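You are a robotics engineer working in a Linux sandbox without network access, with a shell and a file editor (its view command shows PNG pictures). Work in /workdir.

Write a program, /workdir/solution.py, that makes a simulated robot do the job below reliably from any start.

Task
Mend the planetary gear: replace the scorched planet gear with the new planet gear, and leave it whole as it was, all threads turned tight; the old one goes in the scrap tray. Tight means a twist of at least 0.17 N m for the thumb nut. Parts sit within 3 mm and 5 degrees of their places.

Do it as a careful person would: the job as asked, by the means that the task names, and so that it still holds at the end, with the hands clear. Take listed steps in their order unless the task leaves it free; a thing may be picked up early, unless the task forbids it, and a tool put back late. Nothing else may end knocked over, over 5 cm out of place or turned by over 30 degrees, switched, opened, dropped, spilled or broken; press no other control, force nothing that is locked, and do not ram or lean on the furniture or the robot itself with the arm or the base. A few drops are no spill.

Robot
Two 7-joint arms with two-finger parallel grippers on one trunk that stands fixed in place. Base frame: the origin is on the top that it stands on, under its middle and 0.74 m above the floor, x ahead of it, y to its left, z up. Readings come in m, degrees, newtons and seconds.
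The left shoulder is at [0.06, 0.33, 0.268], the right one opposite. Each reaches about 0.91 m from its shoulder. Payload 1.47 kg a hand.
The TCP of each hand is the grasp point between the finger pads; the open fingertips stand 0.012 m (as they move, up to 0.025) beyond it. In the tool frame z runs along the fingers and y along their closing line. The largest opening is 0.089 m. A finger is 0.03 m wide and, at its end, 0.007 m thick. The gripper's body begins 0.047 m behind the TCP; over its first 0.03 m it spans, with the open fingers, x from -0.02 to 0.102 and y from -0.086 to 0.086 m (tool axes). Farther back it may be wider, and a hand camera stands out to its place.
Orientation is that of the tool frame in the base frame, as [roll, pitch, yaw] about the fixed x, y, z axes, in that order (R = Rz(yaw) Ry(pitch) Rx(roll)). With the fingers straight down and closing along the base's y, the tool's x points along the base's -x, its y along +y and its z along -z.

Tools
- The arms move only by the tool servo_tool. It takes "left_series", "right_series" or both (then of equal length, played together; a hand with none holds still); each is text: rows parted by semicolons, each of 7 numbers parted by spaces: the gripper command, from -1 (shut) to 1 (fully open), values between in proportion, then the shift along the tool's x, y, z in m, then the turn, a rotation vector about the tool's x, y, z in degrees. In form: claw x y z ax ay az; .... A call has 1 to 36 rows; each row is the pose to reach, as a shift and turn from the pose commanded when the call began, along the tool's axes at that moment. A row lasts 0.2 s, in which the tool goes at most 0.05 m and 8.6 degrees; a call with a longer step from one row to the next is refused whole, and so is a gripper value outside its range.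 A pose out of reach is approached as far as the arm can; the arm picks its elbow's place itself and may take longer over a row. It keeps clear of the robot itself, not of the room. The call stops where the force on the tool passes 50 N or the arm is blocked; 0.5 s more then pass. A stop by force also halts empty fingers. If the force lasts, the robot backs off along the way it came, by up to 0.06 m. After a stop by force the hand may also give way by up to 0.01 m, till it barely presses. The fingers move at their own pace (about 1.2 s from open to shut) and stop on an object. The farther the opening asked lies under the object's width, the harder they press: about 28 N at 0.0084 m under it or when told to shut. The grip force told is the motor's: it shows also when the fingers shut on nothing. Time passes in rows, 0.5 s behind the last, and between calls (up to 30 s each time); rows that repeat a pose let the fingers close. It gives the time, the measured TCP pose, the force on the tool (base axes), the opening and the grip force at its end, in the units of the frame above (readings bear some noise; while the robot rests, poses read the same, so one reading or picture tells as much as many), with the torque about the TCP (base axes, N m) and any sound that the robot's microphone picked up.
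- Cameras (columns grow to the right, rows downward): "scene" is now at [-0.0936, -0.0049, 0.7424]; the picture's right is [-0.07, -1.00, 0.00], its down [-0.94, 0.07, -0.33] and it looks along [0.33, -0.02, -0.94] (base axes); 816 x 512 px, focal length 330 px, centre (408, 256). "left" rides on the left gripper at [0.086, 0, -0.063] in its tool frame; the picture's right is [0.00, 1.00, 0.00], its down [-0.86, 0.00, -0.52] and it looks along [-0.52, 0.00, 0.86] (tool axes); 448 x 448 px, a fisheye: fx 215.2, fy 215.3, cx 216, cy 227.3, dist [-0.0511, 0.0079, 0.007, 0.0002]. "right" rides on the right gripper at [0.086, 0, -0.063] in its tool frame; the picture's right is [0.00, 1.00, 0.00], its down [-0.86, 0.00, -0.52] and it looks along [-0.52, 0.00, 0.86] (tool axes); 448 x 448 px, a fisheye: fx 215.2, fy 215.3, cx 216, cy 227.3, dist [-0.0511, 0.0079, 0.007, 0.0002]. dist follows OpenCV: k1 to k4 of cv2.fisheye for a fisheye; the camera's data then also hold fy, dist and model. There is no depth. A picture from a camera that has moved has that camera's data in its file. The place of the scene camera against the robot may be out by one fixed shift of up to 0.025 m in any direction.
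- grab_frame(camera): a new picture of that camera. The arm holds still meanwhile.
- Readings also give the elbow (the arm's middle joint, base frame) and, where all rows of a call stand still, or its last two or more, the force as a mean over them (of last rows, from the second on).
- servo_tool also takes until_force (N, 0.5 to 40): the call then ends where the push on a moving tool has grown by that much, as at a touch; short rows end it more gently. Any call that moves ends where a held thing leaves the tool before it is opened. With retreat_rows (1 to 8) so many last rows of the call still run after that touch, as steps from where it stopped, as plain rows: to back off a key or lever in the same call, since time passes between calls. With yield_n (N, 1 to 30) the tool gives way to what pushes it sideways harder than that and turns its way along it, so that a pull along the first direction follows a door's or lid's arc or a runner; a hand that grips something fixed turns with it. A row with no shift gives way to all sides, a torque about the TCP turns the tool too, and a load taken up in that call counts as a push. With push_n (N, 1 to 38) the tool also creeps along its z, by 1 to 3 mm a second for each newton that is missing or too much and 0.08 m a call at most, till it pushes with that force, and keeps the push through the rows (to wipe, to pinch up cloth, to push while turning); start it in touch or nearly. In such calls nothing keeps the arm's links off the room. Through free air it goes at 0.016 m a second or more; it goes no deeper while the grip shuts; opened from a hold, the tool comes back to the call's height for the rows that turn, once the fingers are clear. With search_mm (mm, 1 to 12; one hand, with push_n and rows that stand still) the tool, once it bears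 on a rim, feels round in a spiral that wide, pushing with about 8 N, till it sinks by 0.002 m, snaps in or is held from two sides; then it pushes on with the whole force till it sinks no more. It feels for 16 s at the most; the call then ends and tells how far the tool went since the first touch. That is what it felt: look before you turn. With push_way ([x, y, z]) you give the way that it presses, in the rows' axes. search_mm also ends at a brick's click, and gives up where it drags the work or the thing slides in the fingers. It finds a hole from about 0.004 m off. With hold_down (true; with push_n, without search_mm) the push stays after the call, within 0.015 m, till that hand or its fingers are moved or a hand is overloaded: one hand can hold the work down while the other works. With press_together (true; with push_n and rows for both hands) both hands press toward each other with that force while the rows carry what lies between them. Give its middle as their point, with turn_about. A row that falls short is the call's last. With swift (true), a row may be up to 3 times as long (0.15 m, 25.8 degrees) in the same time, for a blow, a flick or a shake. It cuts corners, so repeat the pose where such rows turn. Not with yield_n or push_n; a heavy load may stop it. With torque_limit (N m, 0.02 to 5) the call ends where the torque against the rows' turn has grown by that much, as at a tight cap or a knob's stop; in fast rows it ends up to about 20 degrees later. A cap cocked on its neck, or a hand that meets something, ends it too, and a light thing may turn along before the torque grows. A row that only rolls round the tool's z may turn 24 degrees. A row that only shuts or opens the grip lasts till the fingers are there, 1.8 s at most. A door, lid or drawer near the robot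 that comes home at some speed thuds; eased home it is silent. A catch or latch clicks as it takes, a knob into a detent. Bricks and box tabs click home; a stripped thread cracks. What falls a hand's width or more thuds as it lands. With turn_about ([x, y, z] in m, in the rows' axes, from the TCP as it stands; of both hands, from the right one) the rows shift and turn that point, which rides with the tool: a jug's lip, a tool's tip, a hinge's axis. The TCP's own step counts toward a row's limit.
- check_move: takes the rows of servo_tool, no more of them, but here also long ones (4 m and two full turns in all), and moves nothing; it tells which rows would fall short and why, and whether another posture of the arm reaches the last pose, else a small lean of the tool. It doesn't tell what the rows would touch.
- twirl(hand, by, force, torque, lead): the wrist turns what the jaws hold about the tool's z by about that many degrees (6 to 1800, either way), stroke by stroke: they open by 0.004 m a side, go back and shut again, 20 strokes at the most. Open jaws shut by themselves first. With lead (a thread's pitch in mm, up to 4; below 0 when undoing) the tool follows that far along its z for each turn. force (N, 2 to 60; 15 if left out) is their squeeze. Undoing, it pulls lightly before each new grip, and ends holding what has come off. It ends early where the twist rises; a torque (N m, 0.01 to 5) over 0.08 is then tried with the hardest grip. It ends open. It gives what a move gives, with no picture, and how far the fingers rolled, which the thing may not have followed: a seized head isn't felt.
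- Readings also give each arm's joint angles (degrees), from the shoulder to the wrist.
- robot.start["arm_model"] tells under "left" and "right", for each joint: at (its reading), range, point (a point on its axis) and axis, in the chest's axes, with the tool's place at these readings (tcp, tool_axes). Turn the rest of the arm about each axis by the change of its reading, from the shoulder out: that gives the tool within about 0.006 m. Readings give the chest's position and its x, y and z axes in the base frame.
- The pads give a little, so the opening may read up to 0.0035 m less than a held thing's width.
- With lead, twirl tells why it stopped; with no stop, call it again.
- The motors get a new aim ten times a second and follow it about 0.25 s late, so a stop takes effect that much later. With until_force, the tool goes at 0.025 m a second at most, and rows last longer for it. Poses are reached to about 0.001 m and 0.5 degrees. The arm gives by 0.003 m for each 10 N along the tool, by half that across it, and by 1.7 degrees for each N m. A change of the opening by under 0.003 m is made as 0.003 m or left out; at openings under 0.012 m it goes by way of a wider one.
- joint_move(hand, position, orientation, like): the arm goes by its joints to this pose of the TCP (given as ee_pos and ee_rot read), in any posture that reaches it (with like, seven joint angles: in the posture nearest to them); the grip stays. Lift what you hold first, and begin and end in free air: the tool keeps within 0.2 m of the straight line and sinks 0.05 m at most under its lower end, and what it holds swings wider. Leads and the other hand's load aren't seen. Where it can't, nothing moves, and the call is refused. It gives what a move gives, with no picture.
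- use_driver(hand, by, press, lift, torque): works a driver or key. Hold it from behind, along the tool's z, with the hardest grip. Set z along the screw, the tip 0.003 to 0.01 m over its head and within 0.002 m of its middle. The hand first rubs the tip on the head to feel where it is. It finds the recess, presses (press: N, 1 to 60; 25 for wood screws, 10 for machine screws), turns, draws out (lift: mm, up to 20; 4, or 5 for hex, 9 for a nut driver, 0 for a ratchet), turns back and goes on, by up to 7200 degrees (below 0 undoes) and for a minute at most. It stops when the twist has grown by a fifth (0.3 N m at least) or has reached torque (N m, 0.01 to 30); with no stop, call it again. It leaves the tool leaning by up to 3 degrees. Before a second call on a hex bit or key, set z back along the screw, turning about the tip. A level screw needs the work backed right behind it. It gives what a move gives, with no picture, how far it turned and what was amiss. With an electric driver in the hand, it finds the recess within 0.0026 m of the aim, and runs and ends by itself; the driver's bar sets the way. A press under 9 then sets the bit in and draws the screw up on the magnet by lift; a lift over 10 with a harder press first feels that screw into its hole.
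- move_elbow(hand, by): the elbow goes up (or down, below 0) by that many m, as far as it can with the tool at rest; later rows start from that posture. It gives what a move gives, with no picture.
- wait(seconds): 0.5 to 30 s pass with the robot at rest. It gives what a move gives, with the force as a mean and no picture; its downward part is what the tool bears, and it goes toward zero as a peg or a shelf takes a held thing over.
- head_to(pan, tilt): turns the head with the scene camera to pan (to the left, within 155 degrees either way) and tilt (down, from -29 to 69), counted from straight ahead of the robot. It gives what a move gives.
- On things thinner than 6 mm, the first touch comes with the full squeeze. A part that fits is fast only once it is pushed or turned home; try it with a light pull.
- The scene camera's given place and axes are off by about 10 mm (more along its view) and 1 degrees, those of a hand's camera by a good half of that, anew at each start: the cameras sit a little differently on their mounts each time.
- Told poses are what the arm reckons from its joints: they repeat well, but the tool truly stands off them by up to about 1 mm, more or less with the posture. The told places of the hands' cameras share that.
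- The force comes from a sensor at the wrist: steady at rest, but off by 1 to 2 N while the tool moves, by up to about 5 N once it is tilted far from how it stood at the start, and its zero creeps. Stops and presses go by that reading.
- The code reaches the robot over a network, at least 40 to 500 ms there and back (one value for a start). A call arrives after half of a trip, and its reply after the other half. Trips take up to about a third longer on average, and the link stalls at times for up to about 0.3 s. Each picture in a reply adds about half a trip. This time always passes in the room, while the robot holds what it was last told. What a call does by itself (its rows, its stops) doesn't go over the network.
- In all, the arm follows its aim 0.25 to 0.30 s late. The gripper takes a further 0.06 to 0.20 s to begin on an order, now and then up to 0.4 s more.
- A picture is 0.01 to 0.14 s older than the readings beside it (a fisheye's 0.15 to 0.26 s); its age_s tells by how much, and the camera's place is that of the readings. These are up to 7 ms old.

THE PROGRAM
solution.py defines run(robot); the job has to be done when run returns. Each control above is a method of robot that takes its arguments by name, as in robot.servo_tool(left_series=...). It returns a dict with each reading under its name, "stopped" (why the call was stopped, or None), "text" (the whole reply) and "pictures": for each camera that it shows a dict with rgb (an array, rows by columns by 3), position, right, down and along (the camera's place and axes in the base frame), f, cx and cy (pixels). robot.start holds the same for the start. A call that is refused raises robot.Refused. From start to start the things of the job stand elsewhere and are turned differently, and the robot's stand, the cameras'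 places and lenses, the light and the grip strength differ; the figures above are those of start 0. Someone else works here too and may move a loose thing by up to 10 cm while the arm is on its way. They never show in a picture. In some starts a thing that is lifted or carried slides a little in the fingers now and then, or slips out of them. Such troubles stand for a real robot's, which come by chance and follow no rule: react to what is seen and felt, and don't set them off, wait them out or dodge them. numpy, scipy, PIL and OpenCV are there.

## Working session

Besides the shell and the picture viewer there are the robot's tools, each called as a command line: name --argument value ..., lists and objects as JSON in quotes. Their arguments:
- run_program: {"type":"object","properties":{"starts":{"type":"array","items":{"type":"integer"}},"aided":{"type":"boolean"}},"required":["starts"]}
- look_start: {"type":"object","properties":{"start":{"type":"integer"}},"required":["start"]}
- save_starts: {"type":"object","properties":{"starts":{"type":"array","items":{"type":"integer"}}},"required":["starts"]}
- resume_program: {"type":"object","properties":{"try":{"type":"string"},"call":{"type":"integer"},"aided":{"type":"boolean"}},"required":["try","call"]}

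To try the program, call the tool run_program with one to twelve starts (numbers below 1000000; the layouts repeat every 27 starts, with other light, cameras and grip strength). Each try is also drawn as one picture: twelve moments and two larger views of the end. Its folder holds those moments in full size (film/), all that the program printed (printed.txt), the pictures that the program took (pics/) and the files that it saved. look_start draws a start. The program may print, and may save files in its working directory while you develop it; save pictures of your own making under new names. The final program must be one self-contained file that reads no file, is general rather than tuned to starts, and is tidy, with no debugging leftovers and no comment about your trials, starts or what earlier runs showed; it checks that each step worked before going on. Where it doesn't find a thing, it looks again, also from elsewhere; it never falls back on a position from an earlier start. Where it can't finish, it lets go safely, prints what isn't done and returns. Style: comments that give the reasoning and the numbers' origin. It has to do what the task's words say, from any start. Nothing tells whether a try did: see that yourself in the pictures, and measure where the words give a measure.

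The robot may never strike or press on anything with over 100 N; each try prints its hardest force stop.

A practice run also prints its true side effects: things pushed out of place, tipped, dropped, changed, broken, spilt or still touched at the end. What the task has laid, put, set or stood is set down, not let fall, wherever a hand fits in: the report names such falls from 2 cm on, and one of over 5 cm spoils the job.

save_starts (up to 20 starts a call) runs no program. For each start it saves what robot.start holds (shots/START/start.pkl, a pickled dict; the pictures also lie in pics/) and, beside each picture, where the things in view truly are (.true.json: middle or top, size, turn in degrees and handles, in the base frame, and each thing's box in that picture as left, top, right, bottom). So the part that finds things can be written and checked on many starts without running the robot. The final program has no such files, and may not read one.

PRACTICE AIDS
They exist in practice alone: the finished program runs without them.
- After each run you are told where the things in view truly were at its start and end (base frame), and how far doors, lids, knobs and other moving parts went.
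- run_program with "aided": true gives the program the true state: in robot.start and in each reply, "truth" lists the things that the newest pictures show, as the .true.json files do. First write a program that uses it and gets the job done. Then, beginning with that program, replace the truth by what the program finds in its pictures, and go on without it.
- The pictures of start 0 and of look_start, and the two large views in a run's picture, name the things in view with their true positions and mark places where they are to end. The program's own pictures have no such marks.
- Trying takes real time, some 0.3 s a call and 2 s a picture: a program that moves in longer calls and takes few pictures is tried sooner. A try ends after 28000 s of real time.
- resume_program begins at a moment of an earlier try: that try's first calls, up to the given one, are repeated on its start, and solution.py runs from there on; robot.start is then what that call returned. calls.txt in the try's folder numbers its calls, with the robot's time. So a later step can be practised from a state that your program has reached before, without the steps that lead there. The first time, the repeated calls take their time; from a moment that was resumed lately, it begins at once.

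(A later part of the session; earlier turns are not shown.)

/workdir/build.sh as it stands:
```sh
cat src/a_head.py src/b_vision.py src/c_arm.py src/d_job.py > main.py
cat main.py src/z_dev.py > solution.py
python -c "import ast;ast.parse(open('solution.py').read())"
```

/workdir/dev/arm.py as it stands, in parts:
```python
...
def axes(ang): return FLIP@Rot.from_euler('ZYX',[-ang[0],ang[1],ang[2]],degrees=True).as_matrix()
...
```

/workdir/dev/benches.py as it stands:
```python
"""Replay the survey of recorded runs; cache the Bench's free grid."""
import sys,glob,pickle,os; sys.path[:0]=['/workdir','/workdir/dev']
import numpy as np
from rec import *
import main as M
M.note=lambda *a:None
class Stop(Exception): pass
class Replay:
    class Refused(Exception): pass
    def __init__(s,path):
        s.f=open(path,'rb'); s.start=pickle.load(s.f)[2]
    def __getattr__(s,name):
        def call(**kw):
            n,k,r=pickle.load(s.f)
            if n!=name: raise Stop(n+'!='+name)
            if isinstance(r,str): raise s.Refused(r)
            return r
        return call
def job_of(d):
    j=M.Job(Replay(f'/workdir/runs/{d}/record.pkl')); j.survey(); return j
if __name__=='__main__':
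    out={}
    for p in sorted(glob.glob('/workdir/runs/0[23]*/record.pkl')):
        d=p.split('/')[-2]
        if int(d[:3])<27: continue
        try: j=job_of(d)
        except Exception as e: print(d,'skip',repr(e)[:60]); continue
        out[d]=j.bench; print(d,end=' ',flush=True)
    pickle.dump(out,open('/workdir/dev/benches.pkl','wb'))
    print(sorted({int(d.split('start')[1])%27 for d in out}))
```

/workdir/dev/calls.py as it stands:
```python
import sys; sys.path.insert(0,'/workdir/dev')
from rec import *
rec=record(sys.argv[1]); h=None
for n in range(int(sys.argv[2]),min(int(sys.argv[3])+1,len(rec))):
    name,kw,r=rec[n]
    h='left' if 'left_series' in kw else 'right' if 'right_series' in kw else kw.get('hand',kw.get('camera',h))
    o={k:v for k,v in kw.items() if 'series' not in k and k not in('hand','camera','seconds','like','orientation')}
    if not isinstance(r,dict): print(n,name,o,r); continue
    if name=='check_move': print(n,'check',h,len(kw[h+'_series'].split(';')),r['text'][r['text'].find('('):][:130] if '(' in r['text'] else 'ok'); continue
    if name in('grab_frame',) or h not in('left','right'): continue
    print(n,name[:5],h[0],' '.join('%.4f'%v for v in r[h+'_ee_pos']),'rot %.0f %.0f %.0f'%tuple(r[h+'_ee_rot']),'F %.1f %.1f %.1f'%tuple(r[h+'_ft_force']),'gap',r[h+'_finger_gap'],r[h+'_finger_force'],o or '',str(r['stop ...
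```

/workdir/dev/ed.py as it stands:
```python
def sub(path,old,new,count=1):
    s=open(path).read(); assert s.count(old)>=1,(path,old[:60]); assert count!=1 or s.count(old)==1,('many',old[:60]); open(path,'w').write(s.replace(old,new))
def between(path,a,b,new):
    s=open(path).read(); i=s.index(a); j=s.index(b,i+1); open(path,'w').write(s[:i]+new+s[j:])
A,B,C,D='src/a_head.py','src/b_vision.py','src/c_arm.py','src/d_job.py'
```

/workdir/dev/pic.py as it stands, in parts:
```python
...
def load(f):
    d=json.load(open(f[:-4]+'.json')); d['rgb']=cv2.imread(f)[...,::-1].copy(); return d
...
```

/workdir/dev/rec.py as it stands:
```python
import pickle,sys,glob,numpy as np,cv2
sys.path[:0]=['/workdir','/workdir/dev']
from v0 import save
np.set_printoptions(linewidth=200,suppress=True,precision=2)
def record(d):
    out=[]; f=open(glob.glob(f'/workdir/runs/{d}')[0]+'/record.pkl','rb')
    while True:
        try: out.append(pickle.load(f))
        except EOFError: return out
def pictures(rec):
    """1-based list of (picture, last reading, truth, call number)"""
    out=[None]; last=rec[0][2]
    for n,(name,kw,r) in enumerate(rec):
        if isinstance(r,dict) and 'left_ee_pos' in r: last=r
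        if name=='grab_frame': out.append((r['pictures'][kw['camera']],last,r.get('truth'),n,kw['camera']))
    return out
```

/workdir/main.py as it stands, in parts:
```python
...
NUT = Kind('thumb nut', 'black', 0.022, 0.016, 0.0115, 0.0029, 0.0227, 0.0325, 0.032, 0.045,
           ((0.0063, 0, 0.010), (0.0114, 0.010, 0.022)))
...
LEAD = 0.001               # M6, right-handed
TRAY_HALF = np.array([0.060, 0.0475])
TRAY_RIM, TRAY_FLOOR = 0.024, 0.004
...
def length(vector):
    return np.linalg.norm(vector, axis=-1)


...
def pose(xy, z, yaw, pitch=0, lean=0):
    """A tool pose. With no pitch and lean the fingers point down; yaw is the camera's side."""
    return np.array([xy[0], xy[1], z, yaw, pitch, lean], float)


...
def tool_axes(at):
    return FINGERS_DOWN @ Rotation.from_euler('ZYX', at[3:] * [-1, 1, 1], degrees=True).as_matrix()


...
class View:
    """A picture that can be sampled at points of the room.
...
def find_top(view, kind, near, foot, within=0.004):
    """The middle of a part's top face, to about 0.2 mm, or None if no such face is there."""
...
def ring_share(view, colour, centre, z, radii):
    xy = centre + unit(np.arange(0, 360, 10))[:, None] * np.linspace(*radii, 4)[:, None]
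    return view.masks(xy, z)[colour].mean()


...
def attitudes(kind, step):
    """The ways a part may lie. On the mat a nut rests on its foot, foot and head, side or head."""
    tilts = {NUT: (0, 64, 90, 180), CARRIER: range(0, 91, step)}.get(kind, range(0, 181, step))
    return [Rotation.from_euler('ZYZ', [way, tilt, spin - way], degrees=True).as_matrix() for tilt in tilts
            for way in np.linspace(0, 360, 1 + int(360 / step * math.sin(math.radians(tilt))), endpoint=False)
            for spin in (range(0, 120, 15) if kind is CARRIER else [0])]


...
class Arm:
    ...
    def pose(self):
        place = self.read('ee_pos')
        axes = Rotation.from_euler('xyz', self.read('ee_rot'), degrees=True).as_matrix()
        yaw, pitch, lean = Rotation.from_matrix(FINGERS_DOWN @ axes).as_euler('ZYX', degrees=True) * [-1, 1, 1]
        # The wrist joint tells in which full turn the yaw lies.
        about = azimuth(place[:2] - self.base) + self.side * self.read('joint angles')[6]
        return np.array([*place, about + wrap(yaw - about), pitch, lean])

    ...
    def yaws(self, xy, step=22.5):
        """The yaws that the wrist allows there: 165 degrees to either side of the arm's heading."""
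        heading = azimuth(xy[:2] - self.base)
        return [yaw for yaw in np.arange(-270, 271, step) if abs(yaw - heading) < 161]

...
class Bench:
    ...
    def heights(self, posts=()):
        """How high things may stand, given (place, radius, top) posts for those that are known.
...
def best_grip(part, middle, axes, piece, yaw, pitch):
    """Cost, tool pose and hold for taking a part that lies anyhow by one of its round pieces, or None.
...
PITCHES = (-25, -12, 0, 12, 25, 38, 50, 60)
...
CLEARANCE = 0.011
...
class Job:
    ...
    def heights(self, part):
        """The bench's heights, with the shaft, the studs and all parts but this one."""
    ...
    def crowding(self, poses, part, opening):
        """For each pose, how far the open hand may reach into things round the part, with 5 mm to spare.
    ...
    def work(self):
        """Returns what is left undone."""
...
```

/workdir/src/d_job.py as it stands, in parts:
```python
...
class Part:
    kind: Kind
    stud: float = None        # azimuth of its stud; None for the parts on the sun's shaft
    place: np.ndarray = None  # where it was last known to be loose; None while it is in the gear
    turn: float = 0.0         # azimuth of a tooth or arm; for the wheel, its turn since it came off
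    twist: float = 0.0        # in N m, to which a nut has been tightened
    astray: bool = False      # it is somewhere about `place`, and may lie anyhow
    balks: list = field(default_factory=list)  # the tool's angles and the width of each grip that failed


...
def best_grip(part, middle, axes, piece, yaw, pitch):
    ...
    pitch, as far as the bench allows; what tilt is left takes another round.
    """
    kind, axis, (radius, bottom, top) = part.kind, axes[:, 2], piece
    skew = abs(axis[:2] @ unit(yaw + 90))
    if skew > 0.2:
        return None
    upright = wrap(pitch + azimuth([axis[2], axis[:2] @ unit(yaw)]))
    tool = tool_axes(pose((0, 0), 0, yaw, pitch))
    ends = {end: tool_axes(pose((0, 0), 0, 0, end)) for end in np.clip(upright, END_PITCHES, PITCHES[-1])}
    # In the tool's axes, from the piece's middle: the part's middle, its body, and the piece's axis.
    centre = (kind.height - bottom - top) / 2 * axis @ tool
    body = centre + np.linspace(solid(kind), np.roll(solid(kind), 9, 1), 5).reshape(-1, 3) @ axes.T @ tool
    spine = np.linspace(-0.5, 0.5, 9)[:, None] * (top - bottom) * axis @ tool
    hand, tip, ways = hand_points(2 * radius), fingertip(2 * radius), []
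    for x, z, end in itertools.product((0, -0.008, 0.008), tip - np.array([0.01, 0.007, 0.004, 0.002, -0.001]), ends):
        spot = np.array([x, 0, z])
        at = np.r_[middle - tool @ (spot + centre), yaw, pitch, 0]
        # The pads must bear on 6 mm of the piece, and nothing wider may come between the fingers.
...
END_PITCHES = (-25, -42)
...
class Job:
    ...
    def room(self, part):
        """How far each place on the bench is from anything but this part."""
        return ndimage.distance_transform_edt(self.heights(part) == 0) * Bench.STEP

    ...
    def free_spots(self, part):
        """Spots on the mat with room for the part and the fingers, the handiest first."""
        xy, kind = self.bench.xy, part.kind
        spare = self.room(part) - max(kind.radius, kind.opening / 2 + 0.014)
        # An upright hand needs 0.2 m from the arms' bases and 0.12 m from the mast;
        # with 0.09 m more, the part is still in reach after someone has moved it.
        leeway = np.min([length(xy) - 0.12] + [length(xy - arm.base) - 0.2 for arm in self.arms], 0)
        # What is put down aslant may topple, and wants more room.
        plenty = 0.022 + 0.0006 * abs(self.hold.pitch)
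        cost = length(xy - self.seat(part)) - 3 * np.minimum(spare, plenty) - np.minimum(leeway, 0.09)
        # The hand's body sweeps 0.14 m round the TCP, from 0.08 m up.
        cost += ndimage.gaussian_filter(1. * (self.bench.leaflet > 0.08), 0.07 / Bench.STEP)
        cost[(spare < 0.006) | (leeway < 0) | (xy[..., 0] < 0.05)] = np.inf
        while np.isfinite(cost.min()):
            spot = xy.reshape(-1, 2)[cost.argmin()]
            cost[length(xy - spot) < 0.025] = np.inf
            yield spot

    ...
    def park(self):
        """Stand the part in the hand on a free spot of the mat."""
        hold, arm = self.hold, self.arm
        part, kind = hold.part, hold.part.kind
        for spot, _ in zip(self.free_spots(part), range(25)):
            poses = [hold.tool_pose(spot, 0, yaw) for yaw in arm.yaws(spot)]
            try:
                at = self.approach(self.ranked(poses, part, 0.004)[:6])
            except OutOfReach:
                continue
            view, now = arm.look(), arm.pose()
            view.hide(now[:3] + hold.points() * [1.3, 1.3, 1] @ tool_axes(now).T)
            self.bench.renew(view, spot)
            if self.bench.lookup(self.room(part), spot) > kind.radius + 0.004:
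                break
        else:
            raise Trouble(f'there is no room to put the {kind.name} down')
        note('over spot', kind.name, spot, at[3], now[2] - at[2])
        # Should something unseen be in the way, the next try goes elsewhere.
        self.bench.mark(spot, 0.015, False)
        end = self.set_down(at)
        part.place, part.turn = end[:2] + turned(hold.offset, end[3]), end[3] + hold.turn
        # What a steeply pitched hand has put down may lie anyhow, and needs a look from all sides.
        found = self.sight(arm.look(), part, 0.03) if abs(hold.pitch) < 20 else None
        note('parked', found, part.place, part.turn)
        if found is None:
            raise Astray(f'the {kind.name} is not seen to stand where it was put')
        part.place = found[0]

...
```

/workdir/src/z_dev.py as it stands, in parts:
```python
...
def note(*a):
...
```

```bash
cd /workdir && for s in 118 120; do grep -E "parked|picked|not to be seen|FALLEN|SOUND" runs/045_start$s/log.txt | head -14 | cut -c1-130; done; cat > /tmp/dbg2.py <<'E'
import sys,glob; sys.path[:0]=['/workdir','/workdir/dev']
from benches import *
from main import *
g=M.Job.grips; N=[0]
class Done(BaseException): pass
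def hook(self,part,middle,axes):
    N[0]+=1
    if N[0] in (1,2,4,8):
        print('--',middle,axes[:,2])
        piece=part.kind.stack[1]; width=2*piece[0]
        some=[w for yaw in self.arm.yaws(middle,11.25) for pitch in PITCHES if (w:=best_grip(part,middle,axes,piece,yaw,pitch))]
        cr=self.crowding([w[1] for w in some],part,width+CLEARANCE)
        for (c,at,h),k in sorted(zip(some,cr),key=lambda t:t[0][0])[:7]: print('  cost %.1f crowd %.1f yaw %.0f pitch %.0f end %.0f z %.3f'%(1e3*c,1e3*k,at[3],at[4],h.pitch,at[2]))
        pickle.dump((self.heights(part),middle),open(f'/tmp/h{N[0]}.pkl','wb'))
    if N[0]==8: raise Done
    return g(self,part,middle,axes)
M.Job.grips=hook
try: M.Job(Replay(f'/workdir/runs/045_start118/record.pkl')).work()
except Done: pass
E
python /tmp/dbg2.py
```

```text
  68s c60 p13 SOUND (heard: pop)
  80s c70 p15 parked ([0.2977 -0.0566], 0.0000) [0.2976 -0.0566] 0.0000
 195s c112 p18 parked ([0.2855 0.1065], 0.0000) [0.2855 0.1068] 71.6000
 311s c155 p21 parked ([0.2604 -0.1171], 0.0000) [0.2613 -0.1167] 94.5000
 424s c197 p24 parked ([0.1977 -0.1245], 0.0000) [0.1975 -0.1247] 71.7000
 451s c216 p27 parked ([0.3011 0.1834], 0.5000) [0.3013 0.1835] 0.3632
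 499s c252 p34 FALLEN scorched planet [0.1659 0.0542 0.0260] [-0.0514 -0.3295 -0.94]
 526s c271 p37 parked ([0.3169 -0.1241], 9.3532) [0.3169 -0.1250] -149.7000
 540s c284 p40 picked scorched planet expected [-0.0004 0.0000] seen [-0.0006 0.0001]
 577s c314 p46 picked new planet expected [-0.0002 -0.0000] seen [-0.0006 -0.0001]
 616s c342 p51 picked carrier expected [-0.0004 0.0000] seen [-0.0006 0.0002]
 658s c373 p56 picked thumb nut expected [-0.0003 -0.0000] seen [-0.0007 0.0001]
 846s c492 p74 MISHAP thumb nut Astray('the thumb nut is not to be seen')
 878s c520 p80 FALLEN thumb nut [0.2204 -0.1841 0.0110] [-0.3204 -0.95 0.0000]
  81s c61 p13 SOUND (heard: pop)
  95s c71 p15 parked ([0.3013 -0.0845], 0.0000) [0.3004 -0.0845] 0.1000
 214s c112 p18 parked ([0.2841 -0.0119], 0.0000) [0.2845 -0.0119] -18.2000
 332s c153 p21 parked ([0.1690 0.0679], 0.0000) [0.1688 0.0681] 71.8000
 448s c193 p24 parked ([0.2891 -0.1603], 0.0000) [0.2888 -0.1601] 71.8000
 476s c211 p27 parked ([0.2891 -0.2484], 0.0000) [0.2888 -0.2486] 120.0275
 534s c250 p34 picked new planet expected [0.0001 -0.0000] seen [0.0000 -0.0001]
 592s c288 p39 picked carrier expected [-0.0003 0.0000] seen [-0.0008 -0.0001]
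 635s c316 p44 picked thumb nut expected [0.0007 -0.0000] seen [0.0002 -0.0000]
 847s c437 p63 MISHAP thumb nut Astray('the thumb nut is not to be seen')
 884s c465 p69 FALLEN thumb nut [0.1277 0.1510 0.0110] [-0.79 0.61 0.0000]
 915s c487 p70 parked None [0.1005 0.0879] 176.0500
 940s c503 p73 FALLEN thumb nut [0.1035 0.0889 0.0110] [0.0000 0.0000 1.0]
 970s c519 p75 parked ([0.2043 0.0520], 0.0000) [0.2040 0.0519] 176.1500
-- [ 0.22 -0.18  0.01] [-0.32 -0.95  0.  ]
  cost 5.3 crowd 20.7 yaw 68 pitch 60 end -30 z 0.028
  cost 5.7 crowd 0.7 yaw 79 pitch 60 end -30 z 0.028
  cost 7.9 crowd 0.0 yaw 68 pitch 50 end -25 z 0.030
  cost 8.3 crowd 0.0 yaw 79 pitch 50 end -25 z 0.030
  cost 8.6 crowd 0.0 yaw -112 pitch -12 end 60 z 0.031
  cost 8.6 crowd 0.0 yaw -112 pitch 0 end 60 z 0.029
  cost 8.8 crowd 0.0 yaw -101 pitch -12 end 60 z 0.031
-- [0.3  0.04 0.01] [ 0.41 -0.91  0.  ]
  cost 5.6 crowd 77.1 yaw 112 pitch 60 end -30 z 0.028
  cost 6.4 crowd 125.8 yaw 124 pitch 60 end -30 z 0.028
  cost 7.9 crowd 48.8 yaw -68 pitch -12 end 60 z 0.031
  cost 7.9 crowd 21.8 yaw -68 pitch 0 end 60 z 0.029
  cost 8.1 crowd 45.6 yaw 112 pitch 50 end -25 z 0.030
  cost 8.5 crowd 65.6 yaw -56 pitch -12 end 60 z 0.031
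  cost 8.5 crowd 33.0 yaw -56 pitch 0 end 60 z 0.029
-- [ 0.29 -0.15  0.01] [1.   0.09 0.  ]
  cost 6.5 crowd 186.6 yaw 180 pitch 60 end -30 z 0.028
  cost 6.8 crowd 203.4 yaw 191 pitch 60 end -30 z 0.028
  cost 7.5 crowd 37.6 yaw 0 pitch -12 end 60 z 0.031
  cost 7.5 crowd 1.8 yaw 0 pitch 0 end 60 z 0.029
  cost 7.8 crowd 60.0 yaw 11 pitch -12 end 60 z 0.031
  cost 7.8 crowd 21.8 yaw 11 pitch 0 end 60 z 0.029
  cost 9.1 crowd 114.7 yaw 180 pitch 50 end -25 z 0.030
-- [0.3  0.08 0.01] [ 0.41 -0.91  0.  ]
  cost 5.6 crowd 81.9 yaw 112 pitch 60 end -30 z 0.028
  cost 7.9 crowd 54.4 yaw -68 pitch -12 end 60 z 0.031
  cost 7.9 crowd 27.4 yaw -68 pitch 0 end 60 z 0.029
  cost 8.1 crowd 51.2 yaw 112 pitch 50 end -25 z 0.030
  cost 8.5 crowd 71.2 yaw -56 pitch -12 end 60 z 0.031
  cost 8.5 crowd 38.6 yaw -56 pitch 0 end 60 z 0.029
  cost 12.2 crowd 1.6 yaw -68 pitch 12 end 60 z 0.030
```

```bash
cd /workdir && cat > /tmp/e.py <<'E'
import sys; sys.path.insert(0,'dev')
from ed import *
sub(A,"""TRAY_HALF = np""","""NUT_LEAN = 63              # of a nut that rests on its foot's edge and its head's
TRAY_HALF = np""")
sub(B,"NUT: (0, 64, 90, 180)","NUT: (0, NUT_LEAN, 90, 180)")
sub(D,"""    balks: list = field""","""    rounds: int = 0           # how often it has been put down since it last stood upright
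    balks: list = field""")
sub(D,"""    ends = {end: tool_axes(pose((0, 0), 0, 0, end)) for end in np.clip(upright, END_PITCHES, PITCHES[-1])}
""","""    left = upright - np.clip(upright, END_PITCHES, PITCHES[-1])
    if kind is NUT:
        # From 24 degrees on it topples, right onto its side. Gently leant it stays, and is the easier to stand up.
        left = np.where((abs(left) > 20) & (abs(left) < NUT_LEAN), np.sign(left) * NUT_LEAN, left)
    ends = {end: tool_axes(pose((0, 0), 0, 0, end)) for end in upright - left}
""")
sub(D,"""        # What is put down aslant may topple, and wants more room.
        plenty = 0.022 + 0.0006 * abs(self.hold.pitch)
""","""        # What is put down aslant may topple and wants more room, the more so if it has done so before.
        plenty = 0.022 + 0.0006 * abs(self.hold.pitch) + 0.015 * part.rounds * (self.hold.pitch != 0)
""")
sub(D,"""        note('parked', found, part.place, part.turn)
        if found is None:
""","""        note('parked', found, part.place, part.turn)
        part.rounds = 0 if found else part.rounds + 1
        if found is None:
""")
E
python /tmp/e.py && sh build.sh && cat dev/toss.sh dev/toss.py dev/tsum.sh
```

```text
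#!/bin/sh
sh build.sh; (cat main.py; echo; echo "import pickle"; echo "$1"; cat dev/toss.py src/z_dev.py) > solution.py; python -c "import ast;ast.parse(open('solution.py').read())"


# dev only: toss a loose part about and get it back on its foot
_locate0 = Job.locate
_NAMES = {WHEEL: 'hand wheel', NUT: 'thumb nut', CARRIER: 'planet carrier', OLD: 'scorched planet gear', NEW: 'planet gear'}
def _truth(job, part):
    others = [m for k, m in job.others(part) if k is part.kind]
    if part.kind is NEW and job.old.place is None: pass
    return [(np.array(t['centre']), t['tilt']) for t in job.arm.reply.get('truth', []) if t['name'] == _NAMES[part.kind]
            and all(length(np.array(t['centre']) - o) > 0.006 for o in others)]
def _locate(self, part):
    try:
        return _locate0(self, part)
    finally:
        note('TRUE', _truth(self, part))
Job.locate = _locate
_lie0 = Job.lie_in
def _lie(self, views, part, near):
    pickle.dump(dict(name=part.kind.name, near=near, truth=_truth(self, part), pic=_STATE['pic'], others=[(k.name, m) for k, m in self.others(part)],
                     bench=(self.bench.xy[0, 0], self.bench.heights().astype(np.float32), self.bench.off_plate.astype(np.float32), self.bench.corners, self.bench.tray, self.carrier.turn),
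                     views=[(v.picture, v.place, v.axes, v.mat, v.clear.copy()) for v in views]), _LIES)
    _LIES.flush()
    return _lie0(self, views, part, near)
Job.lie_in = _lie
_LIES = open('lies.pkl', 'wb')


def run(robot):
    job = Job(robot)
    rng = np.random.default_rng(SEED + int(abs(robot.start['pictures']['scene']['position'][0]) * 1e7) % 100000)
    job.survey()
    if STRIP:
        for part in (job.wheel, *job.nuts, job.carrier)[:STRIP]:
            job.persist(job.stand_on_mat, part)
    for name in TOSSES:
        part = {'new': job.new, 'wheel': job.wheel, 'nut': job.nuts[0], 'carrier': job.carrier}[name]
        job.persist(lambda part: (job.stand_on_mat(part), job.pick_up(part)), part)
        arm = job.arm
        room = job.room(part)
        ok = (room > 0.03) & (length(job.bench.xy - arm.centre) < 0.19) & (job.bench.xy[..., 0] > 0.13) & (abs(job.bench.xy[..., 1]) < 0.17)
        spots = job.bench.xy[ok]
        for _ in range(40):
            xy = spots[rng.integers(len(spots))]
            at = pose(xy, HEIGHT, rng.uniform(-100, 100), rng.uniform(*TILT))
            if job.bench.clashes([at], hand_points(0.04), job.heights(part))[0] > -0.02:
                continue
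            path = through([arm.aim, pose(arm.aim, 0.15, *arm.aim[3:]), pose(at, 0.15, at[3]), pose(at, 0.15, *at[3:]), at])
            if arm.can(path):
                break
        else:
            note('NO TOSS')
            job.park()
            continue
        try:
            arm.follow(path)
        except Trouble as e:
            note('toss trouble', repr(e))
        note('TOSS', part.kind.name, at)
        arm.fingers(0.07)
        robot.wait(seconds=1.5)
        job.hold, part.place, part.astray = None, xy, True
        job.draw_back(part)
        t0 = _STATE['t']
        try:
            job.persist(job.stand_on_mat, part)
            note('RIGHTED', _STATE['t'] - t0, _truth(job, part))
        except Exception as e:
            note('FAILED', repr(e))
            break
    job.leave()
#!/bin/sh
for d in runs/$1; do echo "== $d"; grep -h "TOSS\|FALLEN\|TRUE\|grip \|MISHAP\|set down\|RIGHTED\|FAILED\|CRASH\|STOPPED" $d/log.txt | sed 's/^ *[0-9]*s c[0-9]* //; s/new planet //; s/hand wheel //; s/thumb nut //; s/0\.0000/0/g; s/\(\.[0-9][0-9][0-9]\)[0-9]/\1/g; s/Astray(.the is not seen to stand where it was put.)/notseen/' | awk '{p=$1; $1=""; if ($2=="TOSS") printf "\n%s TOSS",p; else if ($2=="FALLEN") printf "\n  %s%s",p,$0; else printf " |%s",$0} END{print ""}' | cut -c1-260; done
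```

```bash
cd /workdir && sh dev/toss.sh "SEED=11; STRIP=2; TOSSES=['nut']*6; HEIGHT=0.042; TILT=(33,55)" && sed -i 's/(job.bench.xy\[..., 0\] > 0.13) \& (abs(job.bench.xy\[..., 1\]) < 0.17)/(job.bench.xy[..., 0] > 0.24)/; s/arm.centre) < 0.19)/arm.centre) < 0.23)/' solution.py && grep -n "ok = (room" solution.py; cat > dev/nsum.sh <<'E'
#!/bin/sh
for d in runs/$1; do echo "== $d"; awk '/TOSS/{printf "\n"} /FALLEN/{gsub(/[\[\]]/,""); printf " (%.2f %.2f z%.1f)",$(NF-5),$(NF-4),$NF} / grip \[/{gsub(/[\[\]]/,""); printf " p%d>%d",$9,$(NF-1)} /MISHAP/&&!/seen to stand/{sub(/.*\(/,""); printf " {%s}",substr($0,2,28)} /RIGHTED/{printf " OK %ds",$5} /FAILED|CRASH|passed its limit/{printf " !!%s",$0} END{print ""}' $d/log.txt; done
E
```

```text
1895:        ok = (room > 0.03) & (length(job.bench.xy - arm.centre) < 0.23) & (job.bench.xy[..., 0] > 0.24)
```

run_program --starts '[10,12,9,19,1]' --aided true

```text
start 10: the program ran to its end; ended at 1330 s after 818 calls; force stops 0; side effects: none; picture: runs/046_start10/film.png
truly, at the start (base frame, m): ring gear middle [0.145, 0.015, 0.022], turned -180.0 degrees; planet gear middle [0.1, 0.015, 0.026], turned -170.0 degrees; planet gear middle [0.168, -0.024, 0.026], turned -50.0 degrees; planet gear middle [0.292, 0.029, 0.012], turned 80.0 degrees; sun gear middle [0.145, 0.015, 0.045], turned -180.0 degrees; planet carrier middle [0.134, 0.015, 0.049], turned 90.0 degrees; thumb nut middle [0.1, 0.015, 0.056], turned 90.0 degrees; thumb nut middle [0.167, -0.024, 0.056], turned 90.0 degrees; thumb nut middle [0.168, 0.054, 0.056], turned 90.0 degrees; hand wheel middle [0.145, 0.015, 0.078], turned -180.0 degrees; scorched planet gear middle [0.167, 0.054, 0.026], turned 70.0 degrees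; scrap top [0.175, 0.186, 0.004], turned -78.0 degrees; scrap tray middle [0.175, 0.186, 0.012], turned -78.0 degrees
truly, at the end (base frame, m): ring gear middle [0.145, 0.015, 0.022], turned -180.0 degrees; planet gear middle [0.1, 0.015, 0.026], turned -170.0 degrees; planet gear middle [0.168, -0.024, 0.026], turned -50.0 degrees; planet gear middle [0.292, 0.029, 0.012], turned 80.0 degrees; sun gear middle [0.145, 0.015, 0.045], turned -180.0 degrees; planet carrier middle [0.134, 0.015, 0.049], turned 90.0 degrees; thumb nut middle [0.1, 0.015, 0.056], turned 90.0 degrees; thumb nut middle [0.167, -0.024, 0.056], turned 90.0 degrees; thumb nut middle [0.281, 0.108, 0.011], turned 177.0 degrees; hand wheel middle [0.298, -0.052, 0.014], turned 180.0 degrees; scorched planet gear middle [0.167, 0.054, 0.026], turned 70.0 degrees; scrap top [0.175, 0.186, 0.004], turned -78.0 degrees; wheel middle [0.206, -0.81, 0.025], turned 180.0 degrees; robot chassis middle [0.152, -0.945, 0.03], turned 90.0 degrees; adapter disc middle [0.29, 0.85, 0.007], turned 110.0 degrees; spacer middle [0.195, -0.74, 0.027], turned 90.0 degrees

start 12: the program ran to its end; ended at 1280 s after 1202 calls; force stops 1, the hardest at 50 N; side effects: none; picture: runs/046_start12/film.png
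truly, at the start (base frame, m): ring gear middle [0.145, -0.085, 0.022], turned -180.0 degrees; planet gear middle [0.1, -0.085, 0.026], turned -170.0 degrees; planet gear middle [0.168, -0.124, 0.026], turned -50.0 degrees; planet gear middle [0.245, 0.072, 0.012], turned -49.0 degrees; sun gear middle [0.145, -0.085, 0.045], turned -180.0 degrees; planet carrier middle [0.134, -0.085, 0.049], turned 90.0 degrees; thumb nut middle [0.1, -0.085, 0.056], turned 90.0 degrees; thumb nut middle [0.167, -0.124, 0.056], turned 90.0 degrees; thumb nut middle [0.168, -0.046, 0.056], turned 90.0 degrees; hand wheel middle [0.145, -0.085, 0.078], turned -180.0 degrees; scorched planet gear middle [0.167, -0.046, 0.026], turned 70.0 degrees; scrap top [0.22, 0.19, 0.004], turned 90.0 degrees; scrap tray middle [0.22, 0.19, 0.012], turned 90.0 degrees
truly, at the end (base frame, m): ring gear middle [0.145, -0.085, 0.022], turned -180.0 degrees; planet gear middle [0.1, -0.085, 0.026], turned -170.0 degrees; planet gear middle [0.168, -0.124, 0.026], turned -50.0 degrees; planet gear middle [0.245, 0.072, 0.012], turned -49.0 degrees; sun gear middle [0.145, -0.085, 0.045], turned -180.0 degrees; planet carrier middle [0.134, -0.085, 0.049], turned 90.0 degrees; thumb nut middle [0.1, -0.085, 0.056], turned 90.0 degrees; thumb nut middle [0.167, -0.124, 0.056], turned 90.0 degrees; thumb nut middle [0.153, 0.067, 0.011], turned -135.0 degrees; hand wheel middle [0.297, -0.084, 0.014], turned -180.0 degrees; scorched planet gear middle [0.167, -0.046, 0.026], turned 70.0 degrees; scrap top [0.22, 0.19, 0.004], turned 90.0 degrees; wheel middle [0.206, -0.91, 0.025], turned 180.0 degrees; spacer middle [0.195, -0.84, 0.027], turned 90.0 degrees; spacer middle [0.195, -0.8, 0.027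], turned 90.0 degrees; spacer middle [0.195, -0.76, 0.027], turned 90.0 degrees

start 9: the program ran to its end; ended at 1265 s after 836 calls; force stops 0; side effects: none; picture: runs/046_start9/film.png
truly, at the start (base frame, m): ring gear middle [0.155, 0.035, 0.022], turned 0.0 degrees; planet gear middle [0.2, 0.035, 0.026], turned 10.0 degrees; planet gear middle [0.132, 0.074, 0.026], turned 130.0 degrees; planet gear middle [0.177, -0.119, 0.012], turned -37.0 degrees; sun gear middle [0.155, 0.035, 0.045], turned 0.0 degrees; planet carrier middle [0.166, 0.035, 0.049], turned -90.0 degrees; thumb nut middle [0.2, 0.035, 0.056], turned -90.0 degrees; thumb nut middle [0.133, 0.074, 0.056], turned -90.0 degrees; thumb nut middle [0.132, -0.004, 0.056], turned -90.0 degrees; hand wheel middle [0.155, 0.035, 0.078], turned 0.0 degrees; scorched planet gear middle [0.133, -0.004, 0.026], turned -110.0 degrees; scrap top [0.033, -0.184, 0.004], turned -98.0 degrees; leaflet middle [0.459, -0.041, 0.133], turned -84.0 degrees
truly, at the end (base frame, m): ring gear middle [0.155, 0.035, 0.022], turned 0.0 degrees; planet gear middle [0.2, 0.035, 0.026], turned 10.0 degrees; planet gear middle [0.132, 0.074, 0.026], turned 130.0 degrees; planet gear middle [0.177, -0.119, 0.012], turned -37.0 degrees; sun gear middle [0.155, 0.035, 0.045], turned 0.0 degrees; planet carrier middle [0.166, 0.035, 0.049], turned -90.0 degrees; thumb nut middle [0.2, 0.035, 0.056], turned -90.0 degrees; thumb nut middle [0.133, 0.074, 0.056], turned -90.0 degrees; thumb nut middle [0.291, -0.025, 0.011], turned 15.0 degrees; hand wheel middle [0.267, -0.113, 0.014], turned 0.0 degrees; scorched planet gear middle [0.133, -0.004, 0.026], turned -110.0 degrees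; scrap top [0.033, -0.184, 0.004], turned -98.0 degrees; leaflet middle [0.419, -0.935, 0.133], turned -90.0 degrees; vacuum gauge middle [0.21, -0.81, 0.018], turned -90.0 degrees; wheel middle [0.094, 0.86, 0.025], turned 0.0 degrees; spacer middle [0.105, 0.79, 0.027], turned -90.0 degrees

start 19: the program ran to its end; ended at 1156 s after 782 calls; force stops 0; side effects: none; picture: runs/046_start19/film.png
truly, at the start (base frame, m): ring gear middle [0.155, 0.035, 0.022], turned 0.0 degrees; planet gear middle [0.2, 0.035, 0.026], turned 10.0 degrees; planet gear middle [0.133, 0.074, 0.026], turned 130.0 degrees; planet gear middle [0.221, -0.125, 0.012], turned -88.0 degrees; sun gear middle [0.155, 0.035, 0.045], turned 0.0 degrees; planet carrier middle [0.166, 0.035, 0.049], turned -90.0 degrees; thumb nut middle [0.2, 0.035, 0.056], turned -90.0 degrees; thumb nut middle [0.133, 0.074, 0.056], turned -90.0 degrees; thumb nut middle [0.132, -0.004, 0.056], turned -90.0 degrees; hand wheel middle [0.155, 0.035, 0.078], turned 0.0 degrees; scorched planet gear middle [0.132, -0.004, 0.026], turned -110.0 degrees; scrap top [0.04, -0.17, 0.004], turned -65.0 degrees; leaflet middle [0.454, 0.001, 0.133], turned -104.0 degrees
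truly, at the end (base frame, m): ring gear middle [0.155, 0.035, 0.022], turned 0.0 degrees; planet gear middle [0.2, 0.035, 0.026], turned 10.0 degrees; planet gear middle [0.133, 0.074, 0.026], turned 130.0 degrees; planet gear middle [0.221, -0.125, 0.012], turned -88.0 degrees; sun gear middle [0.155, 0.035, 0.045], turned 0.0 degrees; planet carrier middle [0.166, 0.035, 0.049], turned -90.0 degrees; thumb nut middle [0.2, 0.035, 0.056], turned -90.0 degrees; thumb nut middle [0.133, 0.074, 0.056], turned -90.0 degrees; thumb nut middle [0.147, -0.105, 0.011], turned 155.0 degrees; hand wheel middle [0.293, 0.159, 0.014], turned -24.0 degrees; scorched planet gear middle [0.132, -0.004, 0.026], turned -110.0 degrees; scrap top [0.04, -0.17, 0.004], turned -65.0 degrees; leaflet middle [0.418, -0.935, 0.133], turned -90.0 degrees; vacuum gauge middle [0.21, -0.81, 0.018], turned -90.0 degrees; brass thumb nut middle [0.18, 0.865, 0.007], turned -90.0 degrees; spacer middle [0.105, 0.79, 0.027], turned -90.0 degrees

start 1: the program ran to its end; ended at 1202 s after 768 calls; force stops 0; side effects: none; picture: runs/046_start1/film.png
truly, at the start (base frame, m): ring gear middle [0.145, 0.065, 0.022], turned -180.0 degrees; planet gear middle [0.1, 0.065, 0.026], turned -170.0 degrees; planet gear middle [0.168, 0.026, 0.026], turned -50.0 degrees; planet gear middle [0.2, 0.224, 0.012], turned -124.0 degrees; sun gear middle [0.145, 0.065, 0.045], turned -180.0 degrees; planet carrier middle [0.134, 0.065, 0.049], turned 90.0 degrees; thumb nut middle [0.1, 0.065, 0.056], turned 90.0 degrees; thumb nut middle [0.167, 0.026, 0.056], turned 90.0 degrees; thumb nut middle [0.168, 0.104, 0.056], turned 90.0 degrees; hand wheel middle [0.145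, 0.065, 0.078], turned -180.0 degrees; scorched planet gear middle [0.167, 0.104, 0.026], turned 70.0 degrees; scrap top [0.22, 0.34, 0.004], turned 90.0 degrees; scrap tray middle [0.22, 0.34, 0.012], turned 90.0 degrees
truly, at the end (base frame, m): ring gear middle [0.145, 0.065, 0.022], turned -180.0 degrees; planet gear middle [0.1, 0.065, 0.026], turned -170.0 degrees; planet gear middle [0.168, 0.026, 0.026], turned -50.0 degrees; planet gear middle [0.2, 0.224, 0.012], turned -124.0 degrees; sun gear middle [0.145, 0.065, 0.045], turned -180.0 degrees; planet carrier middle [0.134, 0.065, 0.049], turned 90.0 degrees; thumb nut middle [0.1, 0.065, 0.056], turned 90.0 degrees; thumb nut middle [0.167, 0.026, 0.056], turned 90.0 degrees; thumb nut middle [0.285, 0.138, 0.011], turned -116.0 degrees; hand wheel middle [0.297, 0.065, 0.014], turned -180.0 degrees; scorched planet gear middle [0.167, 0.104, 0.026], turned 70.0 degrees; scrap top [0.22, 0.34, 0.004], turned 90.0 degrees; robot chassis middle [0.152, -0.895, 0.03], turned 90.0 degrees; gripper plate middle [0.185, 0.84, 0.024], turned 94.0 degrees; wheel middle [0.206, -0.76, 0.025], turned 180.0 degrees; adapter disc middle [0.29, 0.9, 0.007], turned 110.0 degrees
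```

```bash
cd /workdir && sh dev/nsum.sh '046_*'
```

```text
== runs/046_start1

 (0.27 -0.07 z0.0) p0>-27 (0.28 0.13 z0.0) p-12>60 (0.26 -0.12 z1.0) p0>0 OK 140s
 (0.34 0.14 z0.0) p50>-25 (0.29 0.16 z1.0) p0>0 OK 87s
 (0.31 -0.02 z0.0) p50>-25 (0.30 0.15 z1.0) p0>0 OK 90s
 (0.34 -0.02 z0.0) p60>-30 (0.28 0.13 z1.0) p0>0 OK 87s
 (0.28 0.19 z-1.0) p12>-25 (0.30 0.14 z-1.0) p12>-25 (0.29 0.13 z-1.0) p12>-25 (0.26 -0.11 z-1.0) p-12>60 (0.22 -0.15 z0.5) p-12>51 (0.22 -0.16 z1.0) p0>0 OK 303s
 (0.28 -0.05 z0.0) p60>-30 (0.28 0.13 z1.0) p0>0 OK 90s
== runs/046_start10

 (0.29 0.14 z0.0) p50>-25 (0.29 0.12 z1.0) p0>0 OK 96s
 (0.31 0.10 z0.5) p38>-24 (0.29 0.12 z1.0) p0>0 OK 96s
 (0.28 0.18 z0.0) p-12>60 (0.29 0.18 z1.0) p0>0 OK 105s
 (0.27 -0.14 z-1.0) p12>-25 (0.30 0.17 z-1.0) p12>-25 (0.30 0.12 z-1.0) p12>-25 (0.26 -0.15 z-1.0) p-12>60 (0.23 -0.20 z0.0) p-12>60 (0.22 -0.21 z1.0) p0>0 OK 320s
 (0.27 -0.13 z0.0) p-12>60 (0.26 -0.16 z1.0) p0>0 OK 123s
 (0.29 -0.13 z0.0) p50>-25 (0.27 0.10 z1.0) p0>0 OK 137s
== runs/046_start12

 (0.33 0.04 z0.5) p50>-12 OK 52s
 (0.32 -0.18 z0.5) p38>-24 {the arm fell short of its ai} (0.14 0.07 z1.0) p0>0 OK 147s
 (0.34 -0.21 z0.5) p50>-12 OK 40s
 (0.33 0.04 z0.5) p60>-2 OK 42s
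 (0.28 -0.20 z-1.0) p12>-25 (0.14 0.07 z-1.0) p-12>60 (0.30 0.00 z0.0) p12>39 (0.26 -0.27 z0.0) p0>27 (0.30 -0.00 z0.0) p0>-27 !!1257s c1191 p153 FAILED Lost('the thumb nut is nowhere to be seen')
== runs/046_start19

 (0.35 0.14 z0.0) p50>-25 (0.17 -0.09 z1.0) p0>0 OK 79s
 (0.30 0.09 z-1.0) p12>-25 (0.13 -0.11 z-1.0) p-12>60 (0.15 -0.10 z0.5) p0>60 (0.16 -0.09 z1.0) p0>0 OK 165s
 (0.31 -0.04 z0.0) p50>-25 (0.14 -0.12 z1.0) p0>0 OK 83s
 (0.27 -0.15 z-1.0) p-12>60 (0.15 -0.10 z0.0) p-12>60 (0.16 -0.10 z1.0) p0>0 OK 152s
 (0.30 -0.05 z0.0) p0>27 (0.14 -0.11 z0.0) p-12>60 (0.16 -0.10 z1.0) p0>0 OK 128s
 (0.31 0.13 z-1.0) p12>-25 (0.13 -0.11 z-1.0) p-12>60 (0.15 -0.10 z0.5) p0>60 (0.16 -0.10 z1.0) p0>0 OK 166s
== runs/046_start9

 (0.32 0.07 z0.0) p0>27 (0.11 -0.09 z0.0) p-12>60 (0.12 -0.10 z1.0) p0>0 OK 163s
 (0.32 -0.03 z0.0) p0>27 (0.12 -0.10 z0.0) p-12>60 (0.11 -0.10 z1.0) p0>0 OK 139s
 (0.30 0.12 z0.0) p50>-25 (0.30 -0.04 z1.0) p12>12 OK 92s
 (0.28 -0.01 z0.0) p60>-30 {the fingers are empty')} (0.26 -0.04 z-1.0) p12>-25 (0.10 -0.09 z-1.0) p-12>60 (0.25 0.24 z0.5) p-12>50 {the fingers are empty')} (0.26 0.20 z0.5) p38>-24 (0.11 -0.10 z1.0) p0>0 OK 266s
 (0.29 0.21 z0.0) p50>-25 (0.30 -0.02 z1.0) p12>12 OK 84s
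 (0.20 0.19 z0.5) p0>60 (0.26 0.21 z1.0) p0>0 OK 120s
```

```bash
cd /workdir && grep -n -E "FALLEN|grip \[|MISHAP|STOPPED|over spot|set down|FAILED|EDGE|TRUE" runs/046_start12/log.txt | tail -32 | sed -E 's/0\.([0-9]{3})[0-9]/.\1/g; s/thumb nut //' | cut -c1-150; grep -c lying runs/046_start12/log.txt
```

```text
350: 734s c496 p82 TRUE (([.142 .071 .011], 180))
351: 734s c496 p82 FALLEN [.142 .071 .011] [.000 -.000 -1.0]
352: 740s c498 p82 grip [.138 .071 .029 -11.2 -12.0 .000] .025 [.018 -.000] 6.000 .022
354: 755s c506 p83 over spot [.296 -.001] -67.5000 .042
355: 761s c508 p83 set down -.000 True
357: 764s c510 p83 MISHAP Astray('the thumb nut is not seen to stand where it was put')
365: 779s c525 p86 TRUE (([.296 .002 .011], 90))
366: 779s c525 p86 FALLEN [.296 .002 .011] [.471 -0.88 .000]
367: 785s c527 p86 grip [.300 -.005 .029 -67.5 12.0 .000] .031 [.000 -.000] 39.0000 .022
369: 875s c596 p101 over spot [.256 -.273] -22.5000 .039
370: 880s c598 p101 set down .000 True
372: 882s c600 p101 MISHAP Astray('the thumb nut is not seen to stand where it was put')
373: 884s c602 p101 EDGE [.256 -.272 .082 -22.6 38.8 .000]
374: 886s c604 p101 EDGE [.265 -.257 .098 -22.6 38.8 .000]
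380: 902s c619 p104 TRUE (([.261 -.275 .011], 90))
381: 902s c619 p104 FALLEN [.260 -.274 .011] [0.95 -.324 .000]
382: 907s c621 p104 grip [.265 -.276 .028 -22.5 .000 .000] .028 [.003 -.000] 27.0000 .022
384: 922s c629 p105 over spot [.292 -.001] .000 .040
385: 927s c631 p105 set down .000 True
387: 929s c633 p105 MISHAP Astray('the thumb nut is not seen to stand where it was put')
396: 946s c648 p108 TRUE (([.297 -.002 .011], 90))
397: 946s c648 p108 FALLEN [.296 -.001 .011] [1.0 .000 .000]
398: 956s c651 p108 grip [.301 -.001 .028 -180.0 .000 .000] .028 [-.003 -.000] -27.0000 .022
400: 972s c659 p109 over spot [.148 .071] -225.0000 .040
401: 977s c661 p109 set down .000 True
403: 979s c663 p109 MISHAP Astray('the thumb nut is not seen to stand where it was put')
479:1257s c1191 p153 TRUE (([.153 .067 .011], 90))
480:1257s c1191 p153 FAILED Lost('the is nowhere to be seen')
481:1261s c1193 p153 EDGE [.269 -.310 .162 79.7 -.200 -.100]
482:1264s c1195 p153 EDGE [.279 -.296 .294 79.9 -.100 -.300]
483:1267s c1197 p153 EDGE [.288 -.281 .318 80.0 -.200 .000]
484:1270s c1199 p153 EDGE [.295 -.264 .342 79.7 -.200 -.100]
16
```

```bash
cd /workdir && sed -n 403,440p runs/046_start12/log.txt | sed -E 's/0\.([0-9]{3})[0-9]/.\1/g; s/thumb nut //' | cut -c1-130; python dev/calls.py 046_start12 659 700 | cut -c1-150; python - <<'E'
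import sys; sys.path.insert(0,'/workdir/dev')
from rec import *
for n,(a,k,r) in enumerate(record('046_start12')):
    if isinstance(r,dict) and 'passed its limit' in str(r.get('stopped')): print('STOP at',n)
E
```

```text
 979s c663 p109 MISHAP Astray('the thumb nut is not seen to stand where it was put')
 999s c678 p112 margin bore .169 @lie_in
 999s c678 p112 margin circle .291 .096 @lie_in
 999s c678 p112 margin bore .128 @lie_in
 999s c678 p112 margin circle -.900 .301 @lie_in
 999s c678 p112 margin bore .404 @lie_in
 999s c678 p112 margin circle -.484 .126 @lie_in
1014s c691 p115 margin bore .430 @lie_in
1014s c691 p115 margin circle 1.3212 .373 @lie_in
1014s c691 p115 margin bore .412 @lie_in
1014s c691 p115 margin circle -.081 .524 @lie_in
1014s c691 p115 margin bore .074 @lie_in
1030s c704 p118 margin bore .234 @lie_in
1030s c704 p118 margin circle .378 .163 @lie_in
1030s c704 p118 margin bore .088 @lie_in
1030s c704 p118 margin bore .394 @lie_in
1030s c704 p118 margin circle -.462 .267 @lie_in
1045s c717 p121 margin bore .642 @lie_in
1045s c717 p121 margin circle .021 .553 @lie_in
1045s c717 p121 margin bore .417 @lie_in
1045s c717 p121 margin circle -.094 .469 @lie_in
1045s c717 p121 margin bore .046 @lie_in
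1065s c734 p124 margin bore .000 @lie_in
1065s c734 p124 margin bore .180 @lie_in
1065s c734 p124 margin circle -.792 .379 @lie_in
1065s c734 p124 margin bore 1.1259 @lie_in
1065s c734 p124 margin circle 2.7823 .484 @lie_in
1081s c747 p127 margin bore .264 @lie_in
1081s c747 p127 margin circle -.900 .433 @lie_in
1081s c747 p127 margin bore .019 @lie_in
1081s c747 p127 margin bore .214 @lie_in
1081s c747 p127 margin circle -.900 .423 @lie_in
1090s c798 p128 margin bore .039 @lie_in
1116s c900 p131 margin bore .000 @lie_in
1116s c900 p131 margin bore .213 @lie_in
1116s c900 p131 margin circle .254 .358 @lie_in
1116s c900 p131 margin bore .100 @lie_in
1136s c920 p134 margin bore .000 @lie_in
660 servo l 0.1463 0.0737 0.0476 rot -180 27 135 F 0.2 -0.1 -0.4 gap 0.0221 27.5 {'until_force': 5} 
661 servo l 0.1468 0.0734 0.0294 rot -180 27 135 F 0.1 0.2 0.3 gap 0.0221 28.1 {'until_force': 2} in row 11 (left hand): the force on the tool changed
662 servo l 0.1468 0.0734 0.0293 rot -180 27 135 F 0.4 -0.1 -0.6 gap 0.0384 0.1  
663 servo l 0.1464 0.0735 0.0689 rot -180 27 135 F 0.5 0.1 -0.1 gap 0.0384 0.0  
664 servo l 0.1472 0.0738 0.0690 rot -180 27 135 F 0.3 -0.2 -0.5 gap 0.0462 0.0  
665 servo l 0.1463 0.0733 0.1250 rot -180 27 135 F 0.4 0.0 -0.7 gap 0.0462 0.0  
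666 servo l 0.1460 0.0735 0.1249 rot 180 -0 135 F 0.5 -0.6 -0.8 gap 0.0462 0.0  
667 check left 21 ok
668 servo l 0.1496 0.0707 0.1354 rot -180 0 -80 F 0.1 0.0 -0.6 gap 0.0884 0.0  
669 wait l 0.1495 0.0708 0.1352 rot -180 0 -80 F 0.1 -0.2 -0.5 gap 0.0884 0.1  
671 check left 11 ok
672 servo l 0.1496 0.0704 0.1351 rot -180 0 0 F 0.5 -0.2 -0.7 gap 0.0884 0.1  
673 wait l 0.1497 0.0703 0.1353 rot 180 0 -0 F 0.5 -0.1 -0.7 gap 0.0884 0.1  
675 check left 12 ok
676 servo l 0.1493 0.0710 0.1346 rot 180 0 80 F 0.0 0.1 -0.7 gap 0.0884 0.1  
677 wait l 0.1493 0.0711 0.1345 rot 180 0 80 F 0.0 0.0 -0.8 gap 0.0884 0.0  
679 check left 22 ok
680 servo l 0.1665 -0.0403 0.1350 rot 180 0 -72 F 0.3 0.0 -0.7 gap 0.0884 0.1  
681 servo l 0.1673 -0.0465 0.1347 rot 180 0 -80 F 0.3 -0.1 -0.4 gap 0.0884 0.0  
682 wait l 0.1674 -0.0464 0.1348 rot 180 0 -80 F 0.4 0.2 -0.5 gap 0.0884 0.1  
684 check left 12 ok
685 servo l 0.1681 -0.0458 0.1345 rot 180 0 0 F 0.1 0.0 -0.5 gap 0.0884 0.1  
686 wait l 0.1681 -0.0459 0.1345 rot 180 0 0 F 0.2 -0.1 -0.5 gap 0.0884 0.0  
688 check left 11 ok
689 servo l 0.1673 -0.0458 0.1350 rot 180 0 80 F 0.5 -0.3 -0.9 gap 0.0884 0.1  
690 wait l 0.1673 -0.0460 0.1353 rot 180 0 80 F 0.6 -0.1 -0.8 gap 0.0884 0.1  
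692 check left 22 ok
693 servo l 0.1459 0.0600 0.1352 rot -180 -0 -72 F 0.1 -0.1 -0.7 gap 0.0884 0.1  
694 servo l 0.1449 0.0656 0.1347 rot -180 0 -80 F 0.3 0.2 -0.5 gap 0.0884 0.0  
695 wait l 0.1450 0.0652 0.1350 rot -180 0 -80 F 0.4 0.1 -0.6 gap 0.0884 0.0  
697 check left 12 ok
698 servo l 0.1452 0.0653 0.1345 rot -180 0 -0 F 0.3 -0.1 -0.6 gap 0.0884 0.1  
699 wait l 0.1451 0.0653 0.1346 rot -180 0 -0 F 0.5 -0.2 -0.6 gap 0.0884 0.0  
STOP at 631
```

```bash
cd /workdir && python dev/calls.py 046_start12 626 633 | cut -c1-190; cat > /tmp/fp.py <<'E'
import sys,glob,pickle; sys.path[:0]=['/workdir','/workdir/dev']
import main as M; M.note=lambda *a:None
from main import *
for d in sorted(glob.glob('/workdir/runs/046_*')):
    f=open(d+'/lies.pkl','rb'); out=[]
    while True:
        try: L=pickle.load(f)
        except EOFError: break
        oth=[m for k,m in L['others']]; centre=L['bench'][0]+0.48
        nuts=[m[:2] for k,m in L['others'] if k=='thumb nut']; seat=3*centre-nuts[0]-nuts[1]
        row=[]
        for pic,place,axes,mat,clear in L['views']:
            v=View(pic,mat=mat); v.place,v.axes=place,axes
            t=find_top(v,NUT,seat,NUT.seat+0.005)
            if t is not None: row.append('%.1f/%.2f'%(1000*length(t-seat),ring_share(v,'black',t,NUT.seat+.027,(0.007,0.01))))
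        if len(row)>1: out.append('d%.2f '%length(seat-L['near'])+' '.join(row))
    print(d[-8:],out)
E
python /tmp/fp.py
```

```text
626 check left 22 ok
627 servo l 0.2891 -0.0012 0.0693 rot 180 -27 -0 F -0.1 -0.2 -0.9 gap 0.0221 27.5  
628 wait l 0.2891 -0.0011 0.0697 rot 180 -27 -0 F 0.3 -0.5 -0.5 gap 0.0221 28.2  
630 servo l 0.2893 -0.0006 0.0481 rot 180 -27 -0 F 0.2 -0.2 -0.6 gap 0.0221 27.8 {'until_force': 5} 
631 servo l 0.2886 -0.0017 0.0296 rot 180 -27 -0 F 0.3 -0.4 -0.7 gap 0.0221 27.8 {'until_force': 2} in row 12 (left hand): the force on the tool passed its limit 
632 servo l 0.2886 -0.0017 0.0295 rot 180 -27 -0 F 0.2 -0.5 -0.7 gap 0.0381 0.0  
633 servo l 0.2886 -0.0024 0.0696 rot 180 -27 -0 F 0.2 -0.3 -0.8 gap 0.0381 0.1  
6_start1 []
_start10 []
_start12 ['d0.00 3.1/0.29 3.5/1.00', 'd0.11 5.0/0.35 4.2/0.97']
_start19 []
6_start9 ['d0.10 2.6/0.97 1.7/0.31']
```

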